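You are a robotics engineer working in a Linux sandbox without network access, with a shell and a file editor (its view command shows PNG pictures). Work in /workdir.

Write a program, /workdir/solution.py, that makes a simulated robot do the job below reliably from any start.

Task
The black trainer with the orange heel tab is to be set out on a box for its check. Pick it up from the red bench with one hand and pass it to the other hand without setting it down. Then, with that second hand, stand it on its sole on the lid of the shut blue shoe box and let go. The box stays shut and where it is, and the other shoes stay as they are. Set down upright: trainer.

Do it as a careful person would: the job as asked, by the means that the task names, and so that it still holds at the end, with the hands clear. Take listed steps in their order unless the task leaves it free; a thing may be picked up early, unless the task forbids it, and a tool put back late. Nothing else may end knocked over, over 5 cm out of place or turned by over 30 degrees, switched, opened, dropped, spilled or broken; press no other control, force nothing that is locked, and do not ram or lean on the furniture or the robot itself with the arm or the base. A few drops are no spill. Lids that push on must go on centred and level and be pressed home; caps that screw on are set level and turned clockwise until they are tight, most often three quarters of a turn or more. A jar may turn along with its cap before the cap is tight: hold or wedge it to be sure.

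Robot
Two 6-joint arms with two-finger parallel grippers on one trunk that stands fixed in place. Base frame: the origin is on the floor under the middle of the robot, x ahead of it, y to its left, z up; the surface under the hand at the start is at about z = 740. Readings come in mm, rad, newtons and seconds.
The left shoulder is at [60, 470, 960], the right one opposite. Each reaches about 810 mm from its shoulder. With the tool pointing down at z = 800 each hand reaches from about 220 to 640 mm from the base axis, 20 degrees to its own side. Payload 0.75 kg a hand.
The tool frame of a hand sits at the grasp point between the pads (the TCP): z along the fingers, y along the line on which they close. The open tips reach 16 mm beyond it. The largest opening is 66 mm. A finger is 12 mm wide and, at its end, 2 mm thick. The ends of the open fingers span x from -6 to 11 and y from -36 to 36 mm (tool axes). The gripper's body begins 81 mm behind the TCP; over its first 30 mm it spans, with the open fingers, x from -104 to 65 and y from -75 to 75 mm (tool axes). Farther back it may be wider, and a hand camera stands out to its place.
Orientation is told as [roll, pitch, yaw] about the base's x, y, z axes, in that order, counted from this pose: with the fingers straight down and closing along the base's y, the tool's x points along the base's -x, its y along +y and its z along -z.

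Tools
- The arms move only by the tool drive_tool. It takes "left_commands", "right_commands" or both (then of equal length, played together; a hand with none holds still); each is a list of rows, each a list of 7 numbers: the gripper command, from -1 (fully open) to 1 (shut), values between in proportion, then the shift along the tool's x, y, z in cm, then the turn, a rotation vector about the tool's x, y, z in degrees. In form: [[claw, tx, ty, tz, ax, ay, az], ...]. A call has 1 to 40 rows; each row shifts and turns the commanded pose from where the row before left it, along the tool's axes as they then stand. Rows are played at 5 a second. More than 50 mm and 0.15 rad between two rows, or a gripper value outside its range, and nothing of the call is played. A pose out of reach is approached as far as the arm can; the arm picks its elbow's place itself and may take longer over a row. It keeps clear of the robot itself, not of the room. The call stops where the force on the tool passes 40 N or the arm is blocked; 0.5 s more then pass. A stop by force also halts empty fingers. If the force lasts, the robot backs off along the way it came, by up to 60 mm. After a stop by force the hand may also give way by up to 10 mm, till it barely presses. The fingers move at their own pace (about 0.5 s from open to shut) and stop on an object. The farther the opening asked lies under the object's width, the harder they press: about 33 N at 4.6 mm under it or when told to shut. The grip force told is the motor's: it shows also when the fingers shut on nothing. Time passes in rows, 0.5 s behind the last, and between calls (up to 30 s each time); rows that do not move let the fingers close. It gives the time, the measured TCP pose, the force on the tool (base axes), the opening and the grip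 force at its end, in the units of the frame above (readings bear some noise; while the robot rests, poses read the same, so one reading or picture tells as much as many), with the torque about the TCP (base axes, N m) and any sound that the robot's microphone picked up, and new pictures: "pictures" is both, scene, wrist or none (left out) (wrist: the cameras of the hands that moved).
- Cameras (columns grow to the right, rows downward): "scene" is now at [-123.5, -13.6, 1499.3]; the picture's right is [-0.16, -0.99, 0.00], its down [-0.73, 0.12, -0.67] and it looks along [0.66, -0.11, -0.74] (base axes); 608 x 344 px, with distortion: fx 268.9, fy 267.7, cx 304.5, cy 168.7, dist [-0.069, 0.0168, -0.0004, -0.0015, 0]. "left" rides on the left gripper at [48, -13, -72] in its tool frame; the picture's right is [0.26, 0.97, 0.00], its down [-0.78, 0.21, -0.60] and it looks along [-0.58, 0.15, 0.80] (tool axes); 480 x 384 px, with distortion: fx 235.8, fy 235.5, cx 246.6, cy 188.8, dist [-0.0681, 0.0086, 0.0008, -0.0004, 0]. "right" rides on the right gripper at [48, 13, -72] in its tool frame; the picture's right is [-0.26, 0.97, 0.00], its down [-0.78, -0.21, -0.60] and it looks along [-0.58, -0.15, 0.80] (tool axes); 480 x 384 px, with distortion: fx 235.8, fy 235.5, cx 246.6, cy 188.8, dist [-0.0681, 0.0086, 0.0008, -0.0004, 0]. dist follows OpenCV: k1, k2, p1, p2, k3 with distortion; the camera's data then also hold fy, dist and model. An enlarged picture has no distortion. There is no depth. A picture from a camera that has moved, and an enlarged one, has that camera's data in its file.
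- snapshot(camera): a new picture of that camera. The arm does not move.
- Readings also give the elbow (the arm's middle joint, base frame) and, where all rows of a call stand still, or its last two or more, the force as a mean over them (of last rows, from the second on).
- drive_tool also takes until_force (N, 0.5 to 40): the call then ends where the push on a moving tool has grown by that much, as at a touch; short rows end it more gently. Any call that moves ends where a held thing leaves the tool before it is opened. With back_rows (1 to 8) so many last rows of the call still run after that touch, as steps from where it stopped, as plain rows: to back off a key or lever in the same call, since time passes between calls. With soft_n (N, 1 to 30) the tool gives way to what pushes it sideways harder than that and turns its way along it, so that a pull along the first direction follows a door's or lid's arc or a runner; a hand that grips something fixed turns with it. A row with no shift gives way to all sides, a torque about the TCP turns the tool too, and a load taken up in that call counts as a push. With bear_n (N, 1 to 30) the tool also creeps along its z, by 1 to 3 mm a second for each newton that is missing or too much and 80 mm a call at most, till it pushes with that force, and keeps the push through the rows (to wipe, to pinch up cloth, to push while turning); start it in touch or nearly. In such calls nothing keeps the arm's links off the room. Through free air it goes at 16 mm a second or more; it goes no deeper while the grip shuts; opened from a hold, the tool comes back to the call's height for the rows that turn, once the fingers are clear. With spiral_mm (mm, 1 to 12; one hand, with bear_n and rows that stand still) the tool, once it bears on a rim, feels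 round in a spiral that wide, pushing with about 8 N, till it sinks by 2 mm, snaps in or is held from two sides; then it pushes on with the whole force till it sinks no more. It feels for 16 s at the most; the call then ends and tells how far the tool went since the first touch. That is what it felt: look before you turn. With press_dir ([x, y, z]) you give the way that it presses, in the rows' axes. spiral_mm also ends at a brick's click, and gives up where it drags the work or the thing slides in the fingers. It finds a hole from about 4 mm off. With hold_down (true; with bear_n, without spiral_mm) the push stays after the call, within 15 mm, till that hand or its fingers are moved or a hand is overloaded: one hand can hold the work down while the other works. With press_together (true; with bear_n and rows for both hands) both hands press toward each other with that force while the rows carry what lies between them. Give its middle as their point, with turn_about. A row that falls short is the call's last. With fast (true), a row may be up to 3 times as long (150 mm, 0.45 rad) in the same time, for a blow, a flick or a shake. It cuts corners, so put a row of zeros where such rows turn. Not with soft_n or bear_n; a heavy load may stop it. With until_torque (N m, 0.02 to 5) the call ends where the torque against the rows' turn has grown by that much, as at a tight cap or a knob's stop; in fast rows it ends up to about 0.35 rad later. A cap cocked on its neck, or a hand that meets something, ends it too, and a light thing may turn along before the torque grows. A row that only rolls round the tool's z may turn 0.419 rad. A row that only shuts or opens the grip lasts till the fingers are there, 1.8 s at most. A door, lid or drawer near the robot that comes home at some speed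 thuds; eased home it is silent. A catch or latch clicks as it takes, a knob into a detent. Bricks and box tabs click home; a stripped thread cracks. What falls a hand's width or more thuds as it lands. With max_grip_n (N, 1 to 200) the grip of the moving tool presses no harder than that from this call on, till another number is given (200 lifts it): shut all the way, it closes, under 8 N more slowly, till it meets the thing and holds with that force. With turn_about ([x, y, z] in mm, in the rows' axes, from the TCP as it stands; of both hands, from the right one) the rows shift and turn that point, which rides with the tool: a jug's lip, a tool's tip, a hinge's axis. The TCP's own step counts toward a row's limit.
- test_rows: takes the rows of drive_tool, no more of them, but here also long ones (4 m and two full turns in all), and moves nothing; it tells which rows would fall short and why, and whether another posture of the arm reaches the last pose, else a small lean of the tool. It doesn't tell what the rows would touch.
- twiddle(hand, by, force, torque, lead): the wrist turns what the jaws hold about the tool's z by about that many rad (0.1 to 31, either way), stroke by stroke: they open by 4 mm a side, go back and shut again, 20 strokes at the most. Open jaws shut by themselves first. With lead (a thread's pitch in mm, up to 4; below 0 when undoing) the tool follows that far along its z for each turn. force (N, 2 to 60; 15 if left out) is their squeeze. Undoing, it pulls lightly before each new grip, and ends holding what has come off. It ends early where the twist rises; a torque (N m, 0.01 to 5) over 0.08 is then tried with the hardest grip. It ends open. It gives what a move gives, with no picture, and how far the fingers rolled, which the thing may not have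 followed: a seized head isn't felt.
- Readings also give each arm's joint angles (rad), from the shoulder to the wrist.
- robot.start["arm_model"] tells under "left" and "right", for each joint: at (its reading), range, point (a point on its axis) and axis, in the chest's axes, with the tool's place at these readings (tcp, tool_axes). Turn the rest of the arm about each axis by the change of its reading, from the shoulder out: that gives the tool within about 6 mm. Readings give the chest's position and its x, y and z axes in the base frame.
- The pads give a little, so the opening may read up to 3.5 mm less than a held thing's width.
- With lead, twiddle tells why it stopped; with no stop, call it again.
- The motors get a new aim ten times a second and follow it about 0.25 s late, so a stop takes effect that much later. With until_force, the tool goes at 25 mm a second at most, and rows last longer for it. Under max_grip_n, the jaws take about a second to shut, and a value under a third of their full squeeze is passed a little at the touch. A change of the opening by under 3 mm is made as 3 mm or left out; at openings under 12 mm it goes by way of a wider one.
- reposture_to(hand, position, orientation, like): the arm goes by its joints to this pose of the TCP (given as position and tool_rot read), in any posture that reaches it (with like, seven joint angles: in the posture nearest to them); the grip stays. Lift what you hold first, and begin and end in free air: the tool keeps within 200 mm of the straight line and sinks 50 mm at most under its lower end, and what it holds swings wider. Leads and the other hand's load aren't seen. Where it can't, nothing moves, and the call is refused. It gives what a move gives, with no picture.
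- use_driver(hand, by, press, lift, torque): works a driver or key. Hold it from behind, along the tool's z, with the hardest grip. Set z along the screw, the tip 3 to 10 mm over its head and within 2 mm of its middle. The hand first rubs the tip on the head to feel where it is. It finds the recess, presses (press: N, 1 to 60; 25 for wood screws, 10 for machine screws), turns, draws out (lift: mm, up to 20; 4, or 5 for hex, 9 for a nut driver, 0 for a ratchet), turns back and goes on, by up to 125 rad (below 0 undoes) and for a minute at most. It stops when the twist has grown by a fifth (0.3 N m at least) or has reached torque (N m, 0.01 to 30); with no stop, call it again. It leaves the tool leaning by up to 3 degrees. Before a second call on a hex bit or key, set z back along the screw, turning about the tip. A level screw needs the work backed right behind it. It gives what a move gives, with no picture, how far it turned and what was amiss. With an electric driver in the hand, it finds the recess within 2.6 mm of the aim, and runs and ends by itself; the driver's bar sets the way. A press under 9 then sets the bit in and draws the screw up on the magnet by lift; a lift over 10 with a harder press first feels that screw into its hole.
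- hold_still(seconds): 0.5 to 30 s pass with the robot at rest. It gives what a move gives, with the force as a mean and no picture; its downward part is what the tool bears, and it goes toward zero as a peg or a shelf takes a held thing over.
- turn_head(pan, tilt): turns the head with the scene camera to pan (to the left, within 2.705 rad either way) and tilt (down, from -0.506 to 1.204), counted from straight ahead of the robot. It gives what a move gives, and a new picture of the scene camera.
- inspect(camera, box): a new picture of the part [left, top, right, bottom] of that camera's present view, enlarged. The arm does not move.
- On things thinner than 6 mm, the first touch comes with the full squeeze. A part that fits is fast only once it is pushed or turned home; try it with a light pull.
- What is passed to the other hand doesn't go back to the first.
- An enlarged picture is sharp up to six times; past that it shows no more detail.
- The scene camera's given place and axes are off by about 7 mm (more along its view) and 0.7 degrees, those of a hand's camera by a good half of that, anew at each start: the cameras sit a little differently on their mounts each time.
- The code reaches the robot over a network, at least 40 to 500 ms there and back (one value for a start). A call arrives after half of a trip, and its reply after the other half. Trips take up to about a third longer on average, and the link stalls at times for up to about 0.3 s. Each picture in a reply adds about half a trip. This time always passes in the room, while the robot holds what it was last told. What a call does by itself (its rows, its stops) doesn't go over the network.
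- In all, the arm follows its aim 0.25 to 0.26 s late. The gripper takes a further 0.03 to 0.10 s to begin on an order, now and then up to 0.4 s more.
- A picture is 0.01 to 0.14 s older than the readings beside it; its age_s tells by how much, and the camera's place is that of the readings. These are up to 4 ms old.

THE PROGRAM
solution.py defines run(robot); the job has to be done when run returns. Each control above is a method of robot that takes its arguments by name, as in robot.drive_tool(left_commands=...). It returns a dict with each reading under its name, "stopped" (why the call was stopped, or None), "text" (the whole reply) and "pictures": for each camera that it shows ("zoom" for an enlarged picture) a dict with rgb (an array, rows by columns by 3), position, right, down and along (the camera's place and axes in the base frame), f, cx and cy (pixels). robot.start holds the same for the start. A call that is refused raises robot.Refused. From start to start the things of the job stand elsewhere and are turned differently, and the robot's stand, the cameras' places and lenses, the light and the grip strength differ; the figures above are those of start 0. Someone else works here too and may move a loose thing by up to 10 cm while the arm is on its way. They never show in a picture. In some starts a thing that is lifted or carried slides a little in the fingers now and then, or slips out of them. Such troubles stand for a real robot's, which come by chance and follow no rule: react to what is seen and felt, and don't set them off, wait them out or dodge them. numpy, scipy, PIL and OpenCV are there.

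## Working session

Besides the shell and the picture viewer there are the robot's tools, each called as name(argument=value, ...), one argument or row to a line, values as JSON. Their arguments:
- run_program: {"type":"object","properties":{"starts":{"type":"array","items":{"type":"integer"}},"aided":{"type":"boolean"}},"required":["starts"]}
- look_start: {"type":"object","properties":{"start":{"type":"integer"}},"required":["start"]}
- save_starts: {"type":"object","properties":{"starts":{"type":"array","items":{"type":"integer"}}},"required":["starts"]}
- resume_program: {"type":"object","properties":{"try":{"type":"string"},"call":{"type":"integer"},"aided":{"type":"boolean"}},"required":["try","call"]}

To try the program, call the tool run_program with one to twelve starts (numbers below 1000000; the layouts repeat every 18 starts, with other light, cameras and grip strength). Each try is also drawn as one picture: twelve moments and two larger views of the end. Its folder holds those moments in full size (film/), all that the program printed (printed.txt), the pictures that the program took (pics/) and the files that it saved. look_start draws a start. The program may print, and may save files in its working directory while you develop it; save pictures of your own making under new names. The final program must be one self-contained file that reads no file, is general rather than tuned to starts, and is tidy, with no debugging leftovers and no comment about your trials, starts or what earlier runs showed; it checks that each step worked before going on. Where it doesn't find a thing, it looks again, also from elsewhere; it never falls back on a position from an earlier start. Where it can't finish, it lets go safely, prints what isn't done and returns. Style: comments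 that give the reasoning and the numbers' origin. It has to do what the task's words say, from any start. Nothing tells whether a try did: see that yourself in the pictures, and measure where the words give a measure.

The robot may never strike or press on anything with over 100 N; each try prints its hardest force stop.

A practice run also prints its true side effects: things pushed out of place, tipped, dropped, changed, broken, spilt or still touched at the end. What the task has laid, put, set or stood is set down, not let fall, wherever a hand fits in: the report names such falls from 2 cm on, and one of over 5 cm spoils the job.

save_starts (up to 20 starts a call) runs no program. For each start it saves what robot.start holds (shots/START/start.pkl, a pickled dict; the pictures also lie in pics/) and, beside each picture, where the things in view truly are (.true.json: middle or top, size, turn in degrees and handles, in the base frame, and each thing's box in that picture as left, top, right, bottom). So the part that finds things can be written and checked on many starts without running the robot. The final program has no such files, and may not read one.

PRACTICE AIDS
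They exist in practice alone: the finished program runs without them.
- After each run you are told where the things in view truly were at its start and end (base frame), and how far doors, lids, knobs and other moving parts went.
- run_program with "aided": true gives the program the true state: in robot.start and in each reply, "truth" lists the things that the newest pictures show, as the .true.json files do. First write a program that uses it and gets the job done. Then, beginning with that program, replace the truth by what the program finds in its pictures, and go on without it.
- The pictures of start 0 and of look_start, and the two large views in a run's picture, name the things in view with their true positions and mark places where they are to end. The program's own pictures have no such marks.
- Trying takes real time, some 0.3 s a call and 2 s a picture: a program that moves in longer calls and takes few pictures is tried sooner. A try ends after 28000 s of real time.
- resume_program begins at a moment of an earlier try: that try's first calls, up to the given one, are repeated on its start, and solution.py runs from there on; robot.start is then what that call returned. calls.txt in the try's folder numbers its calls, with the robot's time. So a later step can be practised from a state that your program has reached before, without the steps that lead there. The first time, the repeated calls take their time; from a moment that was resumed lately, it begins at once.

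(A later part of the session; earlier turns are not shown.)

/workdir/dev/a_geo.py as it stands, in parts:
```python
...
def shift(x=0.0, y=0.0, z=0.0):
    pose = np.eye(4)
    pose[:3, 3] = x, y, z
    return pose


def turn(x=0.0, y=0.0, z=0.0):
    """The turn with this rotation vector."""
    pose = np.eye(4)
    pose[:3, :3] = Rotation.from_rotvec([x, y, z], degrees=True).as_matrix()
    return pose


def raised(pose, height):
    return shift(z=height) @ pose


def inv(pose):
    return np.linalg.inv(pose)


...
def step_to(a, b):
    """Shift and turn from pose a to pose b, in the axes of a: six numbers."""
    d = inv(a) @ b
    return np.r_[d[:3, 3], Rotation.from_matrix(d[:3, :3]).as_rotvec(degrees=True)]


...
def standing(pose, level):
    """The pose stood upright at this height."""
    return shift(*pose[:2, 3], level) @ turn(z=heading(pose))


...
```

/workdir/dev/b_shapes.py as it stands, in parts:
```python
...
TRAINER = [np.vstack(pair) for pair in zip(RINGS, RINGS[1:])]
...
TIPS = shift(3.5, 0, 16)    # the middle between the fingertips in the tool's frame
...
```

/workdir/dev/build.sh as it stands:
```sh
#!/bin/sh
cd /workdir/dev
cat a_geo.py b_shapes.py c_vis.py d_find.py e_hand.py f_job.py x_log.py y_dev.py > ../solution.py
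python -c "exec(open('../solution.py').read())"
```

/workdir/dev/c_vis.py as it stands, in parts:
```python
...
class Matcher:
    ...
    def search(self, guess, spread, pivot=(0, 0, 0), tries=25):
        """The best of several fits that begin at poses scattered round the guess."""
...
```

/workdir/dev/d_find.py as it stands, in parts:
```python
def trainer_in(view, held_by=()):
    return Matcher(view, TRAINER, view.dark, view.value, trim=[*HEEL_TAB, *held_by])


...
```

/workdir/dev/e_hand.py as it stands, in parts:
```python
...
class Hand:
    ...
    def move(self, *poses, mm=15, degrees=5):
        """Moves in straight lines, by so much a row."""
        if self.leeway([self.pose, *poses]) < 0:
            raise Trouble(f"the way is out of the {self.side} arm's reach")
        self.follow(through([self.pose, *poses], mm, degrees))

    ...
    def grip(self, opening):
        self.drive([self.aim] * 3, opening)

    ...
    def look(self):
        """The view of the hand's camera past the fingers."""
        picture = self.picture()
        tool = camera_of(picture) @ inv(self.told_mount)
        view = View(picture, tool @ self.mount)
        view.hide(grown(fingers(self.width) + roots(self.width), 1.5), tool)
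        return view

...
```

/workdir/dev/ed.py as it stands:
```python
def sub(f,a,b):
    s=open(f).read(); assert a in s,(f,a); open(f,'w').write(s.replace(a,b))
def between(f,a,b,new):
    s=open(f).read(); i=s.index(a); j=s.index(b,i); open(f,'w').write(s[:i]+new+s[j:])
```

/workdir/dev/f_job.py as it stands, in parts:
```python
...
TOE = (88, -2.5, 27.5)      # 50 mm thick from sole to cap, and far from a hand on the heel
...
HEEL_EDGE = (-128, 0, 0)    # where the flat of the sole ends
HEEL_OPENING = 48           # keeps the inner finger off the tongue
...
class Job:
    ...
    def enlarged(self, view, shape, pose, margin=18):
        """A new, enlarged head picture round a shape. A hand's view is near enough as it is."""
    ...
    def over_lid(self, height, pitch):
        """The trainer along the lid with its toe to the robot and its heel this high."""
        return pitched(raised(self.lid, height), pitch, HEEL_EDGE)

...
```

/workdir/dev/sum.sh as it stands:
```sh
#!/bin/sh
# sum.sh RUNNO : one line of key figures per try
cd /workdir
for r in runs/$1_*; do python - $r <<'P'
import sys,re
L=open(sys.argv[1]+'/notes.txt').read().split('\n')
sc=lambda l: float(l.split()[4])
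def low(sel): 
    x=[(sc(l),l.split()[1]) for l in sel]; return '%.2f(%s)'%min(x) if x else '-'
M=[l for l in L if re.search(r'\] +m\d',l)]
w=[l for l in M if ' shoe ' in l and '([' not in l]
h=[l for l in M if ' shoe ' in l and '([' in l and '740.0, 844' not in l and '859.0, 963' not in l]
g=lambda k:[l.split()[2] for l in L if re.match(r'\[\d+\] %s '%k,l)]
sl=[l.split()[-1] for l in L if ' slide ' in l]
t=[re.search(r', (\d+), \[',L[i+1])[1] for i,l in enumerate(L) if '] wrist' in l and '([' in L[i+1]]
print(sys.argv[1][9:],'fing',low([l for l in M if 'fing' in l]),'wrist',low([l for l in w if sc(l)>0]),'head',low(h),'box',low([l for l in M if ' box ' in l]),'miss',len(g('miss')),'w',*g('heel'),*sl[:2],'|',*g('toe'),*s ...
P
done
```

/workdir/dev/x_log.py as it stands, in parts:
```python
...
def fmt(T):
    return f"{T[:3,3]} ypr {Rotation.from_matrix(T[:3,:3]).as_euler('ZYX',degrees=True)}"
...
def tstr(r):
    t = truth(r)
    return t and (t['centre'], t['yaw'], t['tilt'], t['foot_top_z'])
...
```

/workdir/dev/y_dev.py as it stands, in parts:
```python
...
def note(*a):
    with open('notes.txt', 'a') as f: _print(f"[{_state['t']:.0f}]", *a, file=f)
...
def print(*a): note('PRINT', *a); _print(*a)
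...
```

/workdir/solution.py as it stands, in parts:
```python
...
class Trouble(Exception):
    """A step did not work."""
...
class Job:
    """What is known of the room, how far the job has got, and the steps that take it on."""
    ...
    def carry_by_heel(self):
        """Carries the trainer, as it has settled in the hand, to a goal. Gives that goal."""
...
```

```bash
cd /workdir/dev; cat > rel3.py <<'P'
import re,glob,sys,numpy as np
np.set_printoptions(suppress=True,precision=1,linewidth=200)
num=lambda s:[float(x) for x in re.findall(r'-?\d+\.?\d*',s)]
rows=[];X=[]
for f in sorted(glob.glob('/workdir/runs/0*/notes.txt')):
    if int(f[14:17]) not in map(int,sys.argv[1:]): continue
    L=open(f).read().split('\n')
    T=lambda l: eval(l[l.index('(['):])
    P=lambda l: num(l.split('ypr')[0].split('[')[2])
    sh=[l for l in L if ' shoe ' in l and '([' in l and float(l.split()[4])>.6]
    bx=[l for l in L if ' box ' in l and '] ' in l and ' m0' in l]
    errs=[]
    for i,l in enumerate(L):
        if '] rolled' in l: break
        if 'over lid' in l:
            t=[T(x) for x in L[:i] if '([' in x][-1]; o=num(l.split('over lid')[1])
            true=t[0][2]-859-52*np.cos(np.radians(t[2]))
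            errs.append((o[2]+26.6-true, 12-o[4]-t[2]))
    if not errs: continue
    errs=np.array(errs)[-4:]
    used=[P(l)[2] for l in L[:i] if ' box ' in l and ' m0' in l]
    d0=P(sh[0])[2]-P(bx[0])[2]
    X.append((errs[-1,0],d0,P(sh[0])[2]-used[-1],used[0]-used[-1],P(sh[-1])[2]-P(bx[-1])[2]))
    rows.append((round(errs[-1,0],1),f[14:-10],errs[:,0],errs[:,1],np.array(X[-1][1:])))
for r in sorted(rows,key=lambda r:r[0]): print(*r)
X=np.array(X); print(X.std(0)); print(np.corrcoef(X.T)[0].round(2)*100)
P
python rel3.py 021 023 026 027
```

```text
-9.9 021_start24 [-6.1 -7.2 -9.6 -9.9] [-0.9  0.2 -0.6  0. ] [ -8.2  -8.7  -0.5 120.2]
-5.6 027_start78 [-8.7 -7.1 -7.8 -5.6] [0.7 0.2 0.3 0.6] [ -6.9  -7.1  -0.2 121.3]
-5.5 027_start77 [-2.1 -5.  -5.8 -5.5] [ 0.6 -0.2 -0.1 -0.9] [ -2.8  -2.3   0.5 118.5]
-5.0 023_start59 [-6.  -7.6 -7.4 -5. ] [ 1.   0.7 -0.4 -0.2] [-10.8 -10.7   0.1 118.4]
-4.7 023_start60 [-6.3 -2.1 -4.5 -4.7] [ 0.9  2.8 -0.8 -1. ] [-14.8 -15.9  -1.1 120.5]
-4.3 021_start37 [-3.8 -4.2 -1.9 -4.3] [-0.6 -0.6 -0.5 -0.4] [ -0.9  -2.   -1.1 119.1]
-4.0 023_start57 [ -3.2 -11.7 -11.6  -4. ] [-1.4 -2.6 -1.4  1. ] [ -3.6  -6.   -2.4 119.8]
-2.4 021_start26 [-7.3 -4.9 -4.9 -2.4] [0.5 0.8 0.8 0.4] [  0.4   0.4   0.  120.2]
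-2.4 026_start70 [-10.1  -7.4  -5.9  -2.4] [0.1 0.4 1.4 1.7] [ -8.   -6.9   1.1 115.9]
-2.4 027_start83 [-6.6 -7.3 -6.8 -2.4] [-1.4 -0.1 -0.7  0.1] [ -1.   -0.7   0.3 115.5]
-2.1 023_start62 [-7.5 -4.9 -3.  -2.1] [-1.5 -0.9 -1.6 -0.6] [ -5.9  -7.9  -2.  119.7]
-2.0 021_start52 [-7.5 -4.  -1.5 -2. ] [-3.   0.8  1.6  1.7] [ -1.2  -0.9   0.3 119.5]
-1.9 023_start52 [-9.7 -4.9 -4.9 -1.9] [0.9 1.7 3.3 1.1] [ -1.   -0.8   0.2 119.7]
-1.8 026_start54 [-9.5 -5.3 -2.  -1.8] [ 0.4 -1.4 -2.5 -1.3] [ -7.2  -9.5  -2.3 118.4]
-1.6 021_start54 [-3.3 -3.2 -1.4 -1.6] [ 6.4 -0.4  0.1  0.7] [ -6.6  -8.8  -2.2 117.5]
-1.6 027_start80 [-9.1 -5.2 -2.3 -1.6] [1.6 2.2 1.  2.1] [  1.1   2.5   1.4 120.4]
-1.5 023_start24 [-8.7 -4.8 -2.2 -1.5] [ 1.   0.9 -0.6  1.4] [ -8.7  -8.3   0.4 120.7]
-1.5 026_start68 [-11.   -5.1  -2.6  -1.5] [-0.8  1.2  0.8  1.4] [ -1.    0.4   1.4 120.5]
-0.9 021_start53 [-4.6 -2.  -0.9 -0.9] [-0.3 -1.1 -0.4  0.5] [  5.1   5.   -0.1 145.5]
-0.9 021_start55 [-3.9 -3.6 -2.1 -0.9] [-1.  -0.5 -1.   0. ] [  2.2   1.4  -0.8 122.1]
-0.9 023_start63 [-5.  -3.2 -0.7 -0.9] [-2.2 -1.4 -0.3 -1.2] [-13.9 -15.5  -1.6 119.6]
-0.8 023_start54 [-8.8 -7.1 -2.7 -0.8] [-3.7 -1.3 -1.2 -4.7] [ -6.6  -9.3  -2.7 118. ]
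-0.8 027_start79 [-5.3 -3.3 -1.6 -0.8] [-0.3  1.   1.1  1.4] [ -0.9  -2.6  -1.7 119.9]
-0.4 021_start45 [-1.2 -1.6 -0.7 -0.4] [-4.9 -0.1  0.8  0.8] [  1.6   2.2   0.6 121.8]
-0.2 026_start50 [-8.6 -5.3 -1.4 -0.2] [-0.7  0.1  0.5  0.5] [  0.   -0.1  -0.1 121.2]
-0.2 026_start73 [-1.2 -3.5 -1.6 -0.2] [-0.6  0.5  0.2  0.2] [ -2.7  -3.9  -1.2 120.2]
0.1 023_start61 [-5.4 -4.4 -1.3  0.1] [-2.2 -0.9  0.3  0.4] [ -6.1  -8.7  -2.6 118.3]
0.4 021_start51 [-4.5 -1.3 -0.3  0.4] [-1.3  0.1  0.7  0.8] [  1.9   1.8  -0.1 121.9]
0.5 021_start50 [-8.4 -4.4 -2.4  0.5] [-0.8 -0.5  0.6  0.8] [  0.3   0.2  -0.1 121.1]
0.5 026_start39 [-6.5 -2.5 -0.5  0.5] [1.2 1.9 4.5 2.4] [  1.3   3.8   2.5 123.2]
0.5 027_start76 [-4.8 -2.4 -0.1  0.5] [-0.3 -0.4  0.1  0.3] [  5.3   5.4   0.1 120.7]
0.7 021_start49 [-3.2 -3.3 -2.8  0.7] [-1.4 -0.4  1.2  0.9] [  1.1  -1.1  -2.2 116.9]
0.8 023_start58 [-6.3 -3.2  0.3  0.8] [ 0.9 -0.2  0.5  0.9] [ -0.3   0.4   0.7 119.7]
0.9 027_start81 [-3.6 -1.9 -0.3  0.9] [-1.3  0.3  0.2  0.5] [ -1.2  -2.   -0.8 120.5]
1.1 027_start82 [-8.  -3.3 -1.4  1.1] [-3.1 -0.2 -0.3 -0.1] [ -2.   -2.2  -0.2 119.5]
1.4 026_start69 [-1.3 -0.3  1.2  1.4] [-0.1 -0.6  0.2  0.6] [ -1.3  -2.1  -0.8 120.7]
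1.5 027_start86 [-4.2 -3.   1.2  1.5] [0.  1.2 1.  1. ] [  3.4   4.3   0.9 125.1]
1.8 026_start75 [ 6.8 -1.1 -1.3  1.8] [-7.4 -2.5  1.2  2.3] [ -0.9  -1.9  -1.  120.2]
2.0 026_start65 [-6.3 -5.6 -2.7  2. ] [-2.  -1.5 -1.3 -0.1] [ -5.  -6.  -1. 120.]
2.6 021_start39 [-3.1 -0.3  0.6  2.6] [-0.6  2.   0.8  1.5] [  1.8   4.    2.2 123. ]
2.8 026_start71 [-4.4 -1.4  0.7  2.8] [ 0.3 -0.3  0.3  1.1] [  2.6   2.7   0.1 123.5]
2.9 023_start64 [-6.9 -2.8 -0.5  2.9] [-2.5 -0.5  0.5  0.9] [ -2.5  -2.4   0.1 119.8]
3.8 026_start67 [-2.9 -0.4  1.9  3.8] [2.  1.6 1.8 2.2] [ -1.1  -0.7   0.4 120.1]
4.2 023_start56 [-1.9  1.9  4.1  4.2] [-0.2 -0.2 -0.5  1. ] [  1.3   0.9  -0.4 122.3]
4.8 027_start85 [0.1 0.4 3.3 4.8] [0.4 1.3 1.5 1.5] [ -1.6  -1.8  -0.2 119.9]
7.1 027_start84 [1.8 3.2 5.5 7.1] [0.7 0.  0.2 1.3] [  0.4   0.4   0.  119.6]
9.1 027_start66 [ 8.7  9.8 10.   9.1] [0.6 0.7 1.7 1.8] [ 10.7  12.5   1.8 139.4]
[3.3 4.8 5.5 1.2 4.9]
[100.  57.  55.  23.  32.]
```

```bash
cd /workdir/dev; python - <<'P'
from ed import *
between('f_job.py','''        A finger under the toe would end up''','    def put_back','''        A finger under the toe would end up between sole and lid. So the hand, with a light
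        grip, rolls up about the fingertip on the cap while it lowers the toe: the other finger
        slides forward under the upturned end of the sole. As the open hand then draws out, the
        toe slides down that finger onto the lid.
        """
        hand = self.holder
        if not self.by_toe:
            hand.grip(HEEL_OPENING)
            self.holder = None
            return
        note("over lid", step_to(self.over_lid(0, 12), trainer))
        to_arm = hand.pose @ inv(trainer @ self.grip)   # from the head's frame to the readings'
        up = np.sign(self.grip[2, 1])
        tip = self.grip @ TIPS @ shift(y=up * hand.width / 2)
        dip = np.degrees(np.arcsin(-tip[2, 2]))
        note("tip", tip[:3, 3], dip)
        # At 42 degrees the toe has pushed the fingers 60 mm apart; at their stop it would jam.
        rolled = tip @ turn(x=up * (42 - dip)) @ inv(TIPS @ shift(y=up * 60 / 2))
        flat = standing(trainer @ shift(*HEEL_EDGE), self.lid[2, 3]) @ inv(shift(*HEEL_EDGE))
        hand.squeeze = 5
        # The thin fingertip must not press on the card. It aims at the middle of the 19 mm gap
        # under the end of the sole, and rises as far as the opening will lower it.
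        hand.move(to_arm @ raised(flat, 8) @ rolled, mm=5, degrees=4)
        note("rolled", step_to(to_arm @ raised(flat, 8) @ rolled, hand.pose), hand.width, self.readings[hand.side + "_force"], self.readings[hand.side + "_grasp_force"])
        note("wrist", fmt(inv(trainer_in(hand.look()).search(to_arm @ flat, (10, 10, 10, 5, 5, 5), TOE).pose) @ hand.pose @ TIPS))
        note("over lid", step_to(self.lid, trainer_in(self.enlarged(self.scene, TRAINER, flat)).search(flat, (10, 10, 10, 5, 5, 5), tries=0).pose))
        hand.move(raised(hand.pose, (hand.WIDEST - hand.width) / 2 * np.cos(np.radians(42))))
        note("stage raised", tstr(self.robot.snapshot(camera=hand.side)))
        hand.grip(hand.WIDEST)
        note("stage open", tstr(self.robot.snapshot(camera=hand.side)))
        self.holder = None
        hand.move(shift(*flat[:3, :3] @ (40, 0, 10)) @ hand.pose, mm=5)
        note("stage out", tstr(self.robot.snapshot(camera=hand.side)))

''')
P
./build.sh
```

```text
(no output)
```

run_program(
  starts=[66,84,54,24,77,87,88,89,90,91,92,93],
  aided=true,
)

```text
start 66: the program ran to its end; ended at 121 s after 67 calls; force stops 0; side effects: none; picture: runs/028_start66/film.png
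truly, at the start (base frame, mm): orange-tabbed trainer middle [357.0, 158.0, 792.0], turned 24.0 degrees; box lid middle [460.0, -229.0, 842.0], turned 0.0 degrees; shoe box middle [460.0, -229.0, 798.0], turned 0.0 degrees
truly, at the end (base frame, mm): orange-tabbed trainer middle [474.0, -228.0, 911.0], turned -179.0 degrees; box lid middle [460.0, -229.0, 842.0], turned 0.0 degrees; gym shoe middle [420.0, 369.0, 790.0], turned 0.0 degrees
The trainer has been passed on and stands on the lid.

start 84: the program ran to its end; ended at 153 s after 74 calls; force stops 0; side effects: none; picture: runs/028_start84/film.png
truly, at the start (base frame, mm): orange-tabbed trainer middle [357.0, 158.0, 792.0], turned 24.0 degrees; box lid middle [460.0, -229.0, 842.0], turned 0.0 degrees; shoe box middle [460.0, -229.0, 798.0], turned 0.0 degrees; gym shoe middle [420.0, 369.0, 790.0], turned 0.0 degrees
truly, at the end (base frame, mm): orange-tabbed trainer middle [466.0, -231.0, 911.0], turned -179.0 degrees; box lid middle [460.0, -229.0, 842.0], turned 0.0 degrees; gym shoe middle [420.0, 369.0, 790.0], turned 0.0 degrees
Looking again: the trainer is not where the left hand expects it.
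The trainer has been passed on and stands on the lid.

start 54: the program ran to its end; ended at 136 s after 75 calls; force stops 0; side effects: none; picture: runs/028_start54/film.png
truly, at the start (base frame, mm): orange-tabbed trainer middle [424.0, 211.0, 792.0], turned 105.0 degrees; box lid middle [512.0, -150.0, 842.0], turned 0.0 degrees; gym shoe middle [472.0, 448.0, 790.0], turned 0.0 degrees; shoe box middle [512.0, -150.0, 798.0], turned 0.0 degrees
truly, at the end (base frame, mm): orange-tabbed trainer middle [507.0, -148.0, 911.0], turned 177.0 degrees; box lid middle [512.0, -150.0, 842.0], turned 0.0 degrees; gym shoe middle [472.0, 448.0, 790.0], turned 0.0 degrees
The trainer has been passed on and stands on the lid.

start 24: the program ran to its end; ended at 137 s after 68 calls; force stops 0; side effects: none; picture: runs/028_start24/film.png
truly, at the start (base frame, mm): orange-tabbed trainer middle [395.0, 296.0, 792.0], turned -39.0 degrees; box lid middle [510.0, -61.0, 842.0], turned 0.0 degrees; shoe box middle [510.0, -61.0, 798.0], turned 0.0 degrees
truly, at the end (base frame, mm): orange-tabbed trainer middle [504.0, -62.0, 911.0], turned -178.0 degrees; box lid middle [510.0, -61.0, 842.0], turned 0.0 degrees; gym shoe middle [470.0, 537.0, 790.0], turned 0.0 degrees; scrubbing brush middle [437.0, -830.0, 782.0], turned -10.0 degrees
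The trainer has been passed on and stands on the lid.

start 77: the program ran to its end; ended at 130 s after 68 calls; force stops 0; side effects: none; picture: runs/028_start77/film.png
truly, at the start (base frame, mm): orange-tabbed trainer middle [362.0, 286.0, 792.0], turned -44.0 degrees; box lid middle [460.0, -12.0, 842.0], turned 0.0 degrees; shoe box middle [460.0, -12.0, 798.0], turned 0.0 degrees
truly, at the end (base frame, mm): orange-tabbed trainer middle [457.0, -8.0, 911.0], turned -180.0 degrees; box lid middle [460.0, -12.0, 842.0], turned 0.0 degrees; gym shoe middle [420.0, 586.0, 790.0], turned 0.0 degrees
The trainer has been passed on and stands on the lid.

start 87: the program ran to its end; ended at 109 s after 69 calls; force stops 0; side effects: none; picture: runs/028_start87/film.png
truly, at the start (base frame, mm): orange-tabbed trainer middle [371.0, 234.0, 792.0], turned -166.0 degrees; box lid middle [460.0, -92.0, 842.0], turned 0.0 degrees; shoe box middle [460.0, -92.0, 798.0], turned 0.0 degrees
truly, at the end (base frame, mm): orange-tabbed trainer middle [457.0, -93.0, 911.0], turned -179.0 degrees; box lid middle [460.0, -92.0, 842.0], turned 0.0 degrees; gym shoe middle [420.0, 506.0, 790.0], turned 0.0 degrees
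The trainer has been passed on and stands on the lid.

start 88: the program ran to its end; ended at 124 s after 68 calls; force stops 0; side effects: none; picture: runs/028_start88/film.png
truly, at the start (base frame, mm): orange-tabbed trainer middle [527.0, 217.0, 792.0], turned -45.0 degrees; box lid middle [440.0, -150.0, 842.0], turned 0.0 degrees; shoe box middle [440.0, -150.0, 798.0], turned 0.0 degrees; gym shoe middle [400.0, 448.0, 790.0], turned 0.0 degrees
truly, at the end (base frame, mm): orange-tabbed trainer middle [433.0, -152.0, 911.0], turned -180.0 degrees; box lid middle [440.0, -150.0, 842.0], turned 0.0 degrees; gym shoe middle [400.0, 448.0, 790.0], turned 0.0 degrees
The trainer has been passed on and stands on the lid.

start 89: the program ran to its end; ended at 135 s after 69 calls; force stops 0; side effects: none; picture: runs/028_start89/film.png
truly, at the start (base frame, mm): orange-tabbed trainer middle [381.0, 280.0, 792.0], turned -140.0 degrees; box lid middle [460.0, -75.0, 842.0], turned 0.0 degrees; shoe box middle [460.0, -75.0, 798.0], turned 0.0 degrees; gym shoe middle [420.0, 523.0, 790.0], turned 0.0 degrees
truly, at the end (base frame, mm): orange-tabbed trainer middle [458.0, -78.0, 911.0], turned -179.0 degrees; box lid middle [460.0, -75.0, 842.0], turned 0.0 degrees; gym shoe middle [420.0, 523.0, 790.0], turned 0.0 degrees
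The trainer has been passed on and stands on the lid.

start 90: the program ran to its end; ended at 133 s after 65 calls; force stops 0; side effects: none; picture: runs/028_start90/film.png
truly, at the start (base frame, mm): orange-tabbed trainer middle [424.0, 211.0, 792.0], turned 105.0 degrees; box lid middle [512.0, -150.0, 842.0], turned 0.0 degrees; shoe box middle [512.0, -150.0, 798.0], turned 0.0 degrees; gym shoe middle [472.0, 448.0, 790.0], turned 0.0 degrees
truly, at the end (base frame, mm): orange-tabbed trainer middle [509.0, -150.0, 911.0], turned 179.0 degrees; box lid middle [512.0, -150.0, 842.0], turned 0.0 degrees; gym shoe middle [472.0, 448.0, 790.0], turned 0.0 degrees
The trainer has been passed on and stands on the lid.

start 91: the program ran to its end; ended at 140 s after 86 calls; force stops 0; side effects: none; picture: runs/028_start91/film.png
truly, at the start (base frame, mm): orange-tabbed trainer middle [542.0, 379.0, 792.0], turned 149.0 degrees; box lid middle [460.0, -24.0, 842.0], turned 0.0 degrees; shoe box middle [460.0, -24.0, 798.0], turned 0.0 degrees
truly, at the end (base frame, mm): orange-tabbed trainer middle [453.0, -25.0, 911.0], turned -178.0 degrees; box lid middle [460.0, -24.0, 842.0], turned 0.0 degrees; gym shoe middle [420.0, 574.0, 790.0], turned 0.0 degrees; scrubbing brush middle [387.0, -829.0, 782.0], turned -10.0 degrees
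The trainer has been passed on and stands on the lid.

start 92: the program ran to its end; ended at 169 s after 80 calls; force stops 0; side effects: none; picture: runs/028_start92/film.png
truly, at the start (base frame, mm): orange-tabbed trainer middle [485.0, 216.0, 792.0], turned -64.0 degrees; box lid middle [410.0, -97.0, 842.0], turned 0.0 degrees; shoe box middle [410.0, -97.0, 798.0], turned 0.0 degrees; gym shoe middle [370.0, 501.0, 790.0], turned 0.0 degrees; trail shoe middle [788.0, 231.0, 1017.0], turned 1.0 degrees; green-striped trainer middle [781.0, 232.0, 1187.0], turned 0.0 degrees; trail shoe middle [790.0, 118.0, 1017.0], turned -1.0 degrees; green-striped trainer middle [781.0, 119.0, 1186.0], turned -1.0 degrees
truly, at the end (base frame, mm): orange-tabbed trainer middle [411.0, -96.0, 911.0], turned 178.0 degrees; box lid middle [410.0, -97.0, 842.0], turned 0.0 degrees; gym shoe middle [370.0, 501.0, 790.0], turned 0.0 degrees
Looking again: the trainer is not where the left hand expects it.
The trainer has been passed on and stands on the lid.

start 93: the program ran to its end; ended at 142 s after 70 calls; force stops 0; side effects: none; picture: runs/028_start93/film.png
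truly, at the start (base frame, mm): orange-tabbed trainer middle [371.0, 83.0, 792.0], turned 143.0 degrees; box lid middle [511.0, -200.0, 842.0], turned 0.0 degrees; shoe box middle [511.0, -200.0, 798.0], turned 0.0 degrees
truly, at the end (base frame, mm): orange-tabbed trainer middle [498.0, -194.0, 911.0], turned -180.0 degrees; box lid middle [511.0, -200.0, 842.0], turned 0.0 degrees; gym shoe middle [471.0, 398.0, 790.0], turned 0.0 degrees
The trainer has been passed on and stands on the lid.
```

```bash
cd /workdir/dev; cat > rel4.py <<'P'
import re,glob,sys,numpy as np
num=lambda s:[float(x) for x in re.findall(r'-?\d+\.?\d*',s)]
for f in sorted(glob.glob('/workdir/runs/0*/notes.txt')):
    if int(f[14:17]) not in map(int,sys.argv[1:]): continue
    L=open(f).read().split('\n')
    for i,l in enumerate(L):
        if '] rolled' in l:
            T=lambda l: eval(l[l.index('(['):])
            S=[T(x) for x in L[i:] if '([' in x][:5]
            m=num(l.split('rolled')[1]); w=num(L[i+2].split('wrist')[1]); th=-w[5]-90
            upmiss=-(m[1]*np.cos(np.radians(th))+m[2]*np.sin(np.radians(th)))
            print(f[14:-10],'upmiss %4.1f Fz %4.1f w %.1f th %.0f'%(upmiss,m[9],m[6],th),'centre up',[int(s[0][2]-911) for s in S],'x',[int(s[0][0]-S[-1][0][0]) for s in S],[x[-30:] for x in L if 'REPLY' in x])
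P
python rel4.py 028; ./sum.sh 028; ./sum.sh 027
```

```text
028_start24 upmiss  3.2 Fz  0.8 w 57.7 th 36 centre up [7, 8, 6, 0, 0] x [4, 5, 4, 0, 0] []
028_start54 upmiss  6.9 Fz  2.2 w 55.0 th 34 centre up [12, 13, 11, 0, 0] x [6, 8, 6, 0, 0] []
028_start66 upmiss  5.6 Fz  3.2 w 60.3 th 39 centre up [0, 0, 0, 0, 0] x [-1, 0, 0, 0, 0] []
028_start77 upmiss  6.6 Fz  1.4 w 58.2 th 35 centre up [11, 11, 9, 0, 0] x [5, 6, 5, 0, 0] []
028_start84 upmiss  4.1 Fz  4.7 w 60.5 th 39 centre up [0, 0, 0, 0, 0] x [-1, 0, 0, 0, 0] []
028_start87 upmiss  6.4 Fz  1.0 w 57.0 th 35 centre up [8, 9, 7, 0, 0] x [5, 6, 4, 0, 0] []
028_start88 upmiss  5.2 Fz  0.7 w 58.2 th 35 centre up [9, 9, 7, 0, 0] x [5, 6, 5, 0, 0] []
028_start89 upmiss  4.2 Fz  1.0 w 57.5 th 35 centre up [7, 8, 5, 0, 0] x [4, 4, 3, 0, 0] []
028_start90 upmiss -2.0 Fz -0.3 w 58.3 th 37 centre up [4, 4, 3, 0, 0] x [2, 3, 2, 0, 0] []
028_start91 upmiss 10.5 Fz  0.7 w 57.9 th 34 centre up [10, 11, 8, 0, 0] x [6, 6, 5, 0, 0] []
028_start92 upmiss  0.3 Fz  0.6 w 59.6 th 38 centre up [2, 2, 1, 0, 0] x [1, 1, 1, 0, 0] []
028_start93 upmiss  3.5 Fz  0.4 w 57.0 th 36 centre up [5, 6, 4, 0, 0] x [4, 4, 3, 0, 0] []
start24 fing 0.95(m001) wrist 0.42(m013) head 0.77(m033) box 0.81(m024) miss 7 w 18.3 18.3 17.6 | 42.1 39.4 tilt 4 prints 0
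start54 fing 0.94(m001) wrist 0.51(m026) head 0.54(m041) box 0.91(m044) miss 11 w 21.1 21.1 20.8 | 41.0 39.0 tilt 6 prints 0
start66 fing 0.96(m002) wrist 0.29(m010) head 0.72(m031) box 0.88(m039) miss 7 w 18.8 18.6 18.0 | 40.9 39.7 tilt 0 prints 0
start77 fing 0.94(m001) wrist 0.63(m012) head 0.65(m031) box 0.74(m026) miss 7 w 18.1 18.1 17.6 | 42.0 39.6 tilt 6 prints 0
start84 fing 0.94(m001) wrist 0.51(m024) head 0.66(m030) box 0.85(m040) miss 7 w 20.8 20.5 20.0 | 41.8 40.0 tilt 0 prints 1
start87 fing 0.98(m002) wrist 0.52(m020) head 0.77(m012) box 0.88(m036) miss 8 w 18.2 18.2 17.9 | 42.2 39.5 tilt 4 prints 0
start88 fing 0.93(m001) wrist 0.34(m012) head 0.69(m024) box 0.89(m037) miss 7 w 20.2 19.8 18.9 | 41.6 39.0 tilt 4 prints 0
start89 fing 0.88(m001) wrist 0.63(m029) head 0.75(m027) box 0.85(m031) miss 8 w 22.1 21.8 21.1 | 41.8 39.8 tilt 4 prints 0
start90 fing 0.90(m002) wrist 0.55(m031) head 0.59(m032) box 0.87(m037) miss 7 w 20.8 20.8 20.4 | 42.4 39.0 tilt 2 prints 0
start91 fing 0.76(m001) wrist 0.59(m031) head 0.80(m046) box 0.80(m038) miss 13 w 19.2 18.9 18.9 | 41.9 40.6 tilt 5 prints 0
start92 fing 0.96(m002) wrist 0.49(m026) head 0.79(m039) box 0.89(m048) miss 7 w 23.7 22.0 21.3 | 41.9 40.0 tilt 1 prints 1
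start93 fing 0.95(m001) wrist 0.51(m022) head 0.55(m037) box 0.88(m040) miss 10 w 18.9 18.9 18.6 | 41.9 40.0 tilt 3 prints 0
start66 fing 0.97(m001) wrist 0.01(m103) head -0.91(m059) box -1.45(m074) miss 7 w 18.3 18.3 17.7 | 40.6 39.7 tilt 0 prints 15
start76 fing 0.70(m001) wrist 0.59(m021) head 0.80(m035) box 0.89(m028) miss 8 w 17.1 16.9 16.7 | 42.1 39.6 tilt 1 prints 0
start77 fing 0.96(m001) wrist 0.62(m020) head 0.64(m032) box 0.73(m026) miss 7 w 19.3 19.1 18.4 | 42.4 37.9 tilt 4 prints 0
start78 fing 0.95(m001) wrist 0.61(m030) head 0.66(m033) box 0.74(m024) miss 8 w 17.8 17.5 16.8 | 42.2 39.3 tilt 2 prints 0
start79 fing 0.94(m001) wrist 0.52(m031) head 0.65(m039) box 0.88(m044) miss 10 w 22.3 22.3 22.0 | 41.0 39.2 tilt 2 prints 0
start80 fing 0.77(m001) wrist 0.41(m014) head 0.79(m032) box 0.71(m025) miss 7 w 26.6 24.1 23.8 | 41.2 39.3 tilt 1 prints 0
start81 fing 0.88(m001) wrist 0.64(m013) head 0.65(m014) box 0.89(m053) miss 10 w 17.4 17.2 16.6 | 41.8 39.6 tilt 1 prints 0
start82 fing 0.95(m002) wrist 0.57(m034) head 0.64(m050) box 0.85(m053) miss 16 w 20.4 20.4 20.2 | 43.2 39.3 tilt 1 prints 1
start83 fing 0.94(m001) wrist 0.62(m028) head 0.56(m039) box 0.79(m042) miss 8 w 16.6 16.6 16.0 | 42.9 38.7 tilt 1 prints 1
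start84 fing 0.94(m001) wrist 0.55(m023) head 0.72(m033) box 0.83(m042) miss 7 w 20.8 20.8 20.5 | 42.0 40.0 tilt 0 prints 1
start85 fing 0.98(m001) wrist 0.44(m020) head 0.73(m024) box 0.90(m035) miss 7 w 17.2 17.2 16.9 | 41.7 39.9 tilt 0 prints 0
start86 fing 0.96(m002) wrist 0.52(m021) head 0.81(m030) box 0.72(m031) miss 8 w 20.9 20.5 20.2 | 41.4 40.0 tilt 0 prints 0
```

```bash
cd /workdir/dev; ./build.sh; cat >> ../solution.py <<'P'
_po = Job.pass_over
def _forced(self):
    if self.lid[0, 3] > 470: return _po(self)
    if not getattr(self, 'was', 0): self.carry_by_heel()
    self.was = 1
    raise Trouble("forced, heel")
Job.pass_over = _forced
def _sd(self): raise Trouble("forced, toe")
Job.set_down = _sd
P
```

```text
(no output)
```

run_program(
  starts=[76,88,85,78,90,93],
  aided=true,
)

```text
start 76: the program ran to its end; ended at 58 s after 28 calls; force stops 0; side effects: none; picture: runs/029_start76/film.png
truly, at the start (base frame, mm): orange-tabbed trainer middle [414.0, 309.0, 792.0], turned -102.0 degrees; box lid middle [410.0, -82.0, 842.0], turned 0.0 degrees; shoe box middle [410.0, -82.0, 798.0], turned 0.0 degrees
truly, at the end (base frame, mm): orange-tabbed trainer middle [416.0, 303.0, 792.0], turned -100.0 degrees; box lid middle [410.0, -82.0, 842.0], turned 0.0 degrees; gym shoe middle [370.0, 516.0, 790.0], turned 0.0 degrees
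Looking again: forced, heel.
Looking again: forced, heel.
Looking again: forced, heel.
Looking again: forced, heel.
Looking again: forced, heel.
Looking again: forced, heel.
Looking again: forced, heel.
Looking again: forced, heel.
Looking again: forced, heel.
Looking again: forced, heel.
Looking again: forced, heel.
Looking again: forced, heel.
Looking again: forced, heel.
Looking again: forced, heel.
Looking again: forced, heel.
Looking again: forced, heel.
Not done: the trainer has not been passed to the other hand.
Not done: the trainer has not been seen to stand on the lid.

start 88: the program ran to its end; ended at 74 s after 28 calls; force stops 0; side effects: none; picture: runs/029_start88/film.png
truly, at the start (base frame, mm): orange-tabbed trainer middle [527.0, 217.0, 792.0], turned -45.0 degrees; box lid middle [440.0, -150.0, 842.0], turned 0.0 degrees; shoe box middle [440.0, -150.0, 798.0], turned 0.0 degrees; gym shoe middle [400.0, 448.0, 790.0], turned 0.0 degrees
truly, at the end (base frame, mm): orange-tabbed trainer middle [529.0, 220.0, 792.0], turned -44.0 degrees; box lid middle [440.0, -150.0, 842.0], turned 0.0 degrees; gym shoe middle [400.0, 448.0, 790.0], turned 0.0 degrees
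Looking again: forced, heel.
Looking again: forced, heel.
Looking again: forced, heel.
Looking again: forced, heel.
Looking again: forced, heel.
Looking again: forced, heel.
Looking again: forced, heel.
Looking again: forced, heel.
Looking again: forced, heel.
Looking again: forced, heel.
Looking again: forced, heel.
Looking again: forced, heel.
Looking again: forced, heel.
Looking again: forced, heel.
Looking again: forced, heel.
Looking again: forced, heel.
Not done: the trainer has not been passed to the other hand.
Not done: the trainer has not been seen to stand on the lid.

start 85: the program ran to its end; ended at 72 s after 27 calls; force stops 0; side effects: none; picture: runs/029_start85/film.png
truly, at the start (base frame, mm): orange-tabbed trainer middle [468.0, 113.0, 792.0], turned 97.0 degrees; box lid middle [420.0, -200.0, 842.0], turned 0.0 degrees; shoe box middle [420.0, -200.0, 798.0], turned 0.0 degrees
truly, at the end (base frame, mm): orange-tabbed trainer middle [469.0, 116.0, 792.0], turned 96.0 degrees; box lid middle [420.0, -200.0, 842.0], turned 0.0 degrees; gym shoe middle [380.0, 398.0, 790.0], turned 0.0 degrees
Looking again: forced, heel.
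Looking again: forced, heel.
Looking again: forced, heel.
Looking again: forced, heel.
Looking again: forced, heel.
Looking again: forced, heel.
Looking again: forced, heel.
Looking again: forced, heel.
Looking again: forced, heel.
Looking again: forced, heel.
Looking again: forced, heel.
Looking again: forced, heel.
Looking again: forced, heel.
Looking again: forced, heel.
Looking again: forced, heel.
Looking again: forced, heel.
Not done: the trainer has not been passed to the other hand.
Not done: the trainer has not been seen to stand on the lid.

start 78: the program ran to its end; ended at 123 s after 61 calls; force stops 0; side effects: none; picture: runs/029_start78/film.png
truly, at the start (base frame, mm): orange-tabbed trainer middle [395.0, 296.0, 792.0], turned -39.0 degrees; box lid middle [510.0, -61.0, 842.0], turned 0.0 degrees; shoe box middle [510.0, -61.0, 798.0], turned 0.0 degrees; gym shoe middle [470.0, 537.0, 790.0], turned 0.0 degrees
truly, at the end (base frame, mm): orange-tabbed trainer middle [481.0, -33.0, 911.0], turned -172.0 degrees; box lid middle [511.0, -61.0, 842.0], turned 0.0 degrees; gym shoe middle [470.0, 537.0, 790.0], turned 0.0 degrees; scrubbing brush middle [437.0, -830.0, 782.0], turned -10.0 degrees
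Looking again: the trainer is not where the left hand expects it.
Looking again: forced, toe.
Looking again: forced, toe.
Looking again: forced, toe.
Looking again: forced, toe.
Looking again: forced, toe.
Looking again: forced, toe.
Looking again: forced, toe.
Looking again: forced, toe.
Looking again: forced, toe.
Looking again: forced, toe.
Looking again: forced, toe.
Looking again: forced, toe.
Looking again: forced, toe.
Looking again: forced, toe.
Looking again: forced, toe.
Not done: the trainer has not been seen to stand on the lid.

start 90: the program ran to its end; ended at 141 s after 61 calls; force stops 0; side effects: none; picture: runs/029_start90/film.png
truly, at the start (base frame, mm): orange-tabbed trainer middle [424.0, 211.0, 792.0], turned 105.0 degrees; box lid middle [512.0, -150.0, 842.0], turned 0.0 degrees; shoe box middle [512.0, -150.0, 798.0], turned 0.0 degrees; gym shoe middle [472.0, 448.0, 790.0], turned 0.0 degrees
truly, at the end (base frame, mm): orange-tabbed trainer middle [501.0, -122.0, 911.0], turned -174.0 degrees; box lid middle [517.0, -169.0, 842.0], turned -4.0 degrees; gym shoe middle [472.0, 448.0, 790.0], turned 0.0 degrees
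Looking again: the trainer is not where the left hand expects it.
Looking again: forced, toe.
Looking again: forced, toe.
Looking again: forced, toe.
Looking again: forced, toe.
Looking again: forced, toe.
Looking again: forced, toe.
Looking again: forced, toe.
Looking again: forced, toe.
Looking again: forced, toe.
Looking again: forced, toe.
Looking again: forced, toe.
Looking again: forced, toe.
Looking again: forced, toe.
Looking again: forced, toe.
Looking again: forced, toe.
Not done: the trainer has not been seen to stand on the lid.

start 93: the program ran to its end; ended at 281 s after 143 calls; force stops 0; side effects: none; picture: runs/029_start93/film.png
truly, at the start (base frame, mm): orange-tabbed trainer middle [371.0, 83.0, 792.0], turned 143.0 degrees; box lid middle [511.0, -200.0, 842.0], turned 0.0 degrees; shoe box middle [511.0, -200.0, 798.0], turned 0.0 degrees
truly, at the end (base frame, mm): orange-tabbed trainer middle [507.0, -168.0, 911.0], turned -172.0 degrees; box lid middle [511.0, -200.0, 842.0], turned 0.0 degrees; gym shoe middle [471.0, 398.0, 790.0], turned 0.0 degrees
Looking again: the trainer is not where the left hand expects it.
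Looking again: the left hand does not come to its place on the trainer.
Looking again: the left hand does not come to its place on the trainer.
Looking again: the left hand does not come to its place on the trainer.
Looking again: forced, toe.
Looking again: forced, toe.
Looking again: forced, toe.
Looking again: forced, toe.
Looking again: forced, toe.
Looking again: forced, toe.
Looking again: forced, toe.
Looking again: forced, toe.
Looking again: forced, toe.
Looking again: forced, toe.
Looking again: forced, toe.
Not done: the trainer has not been seen to stand on the lid.
```

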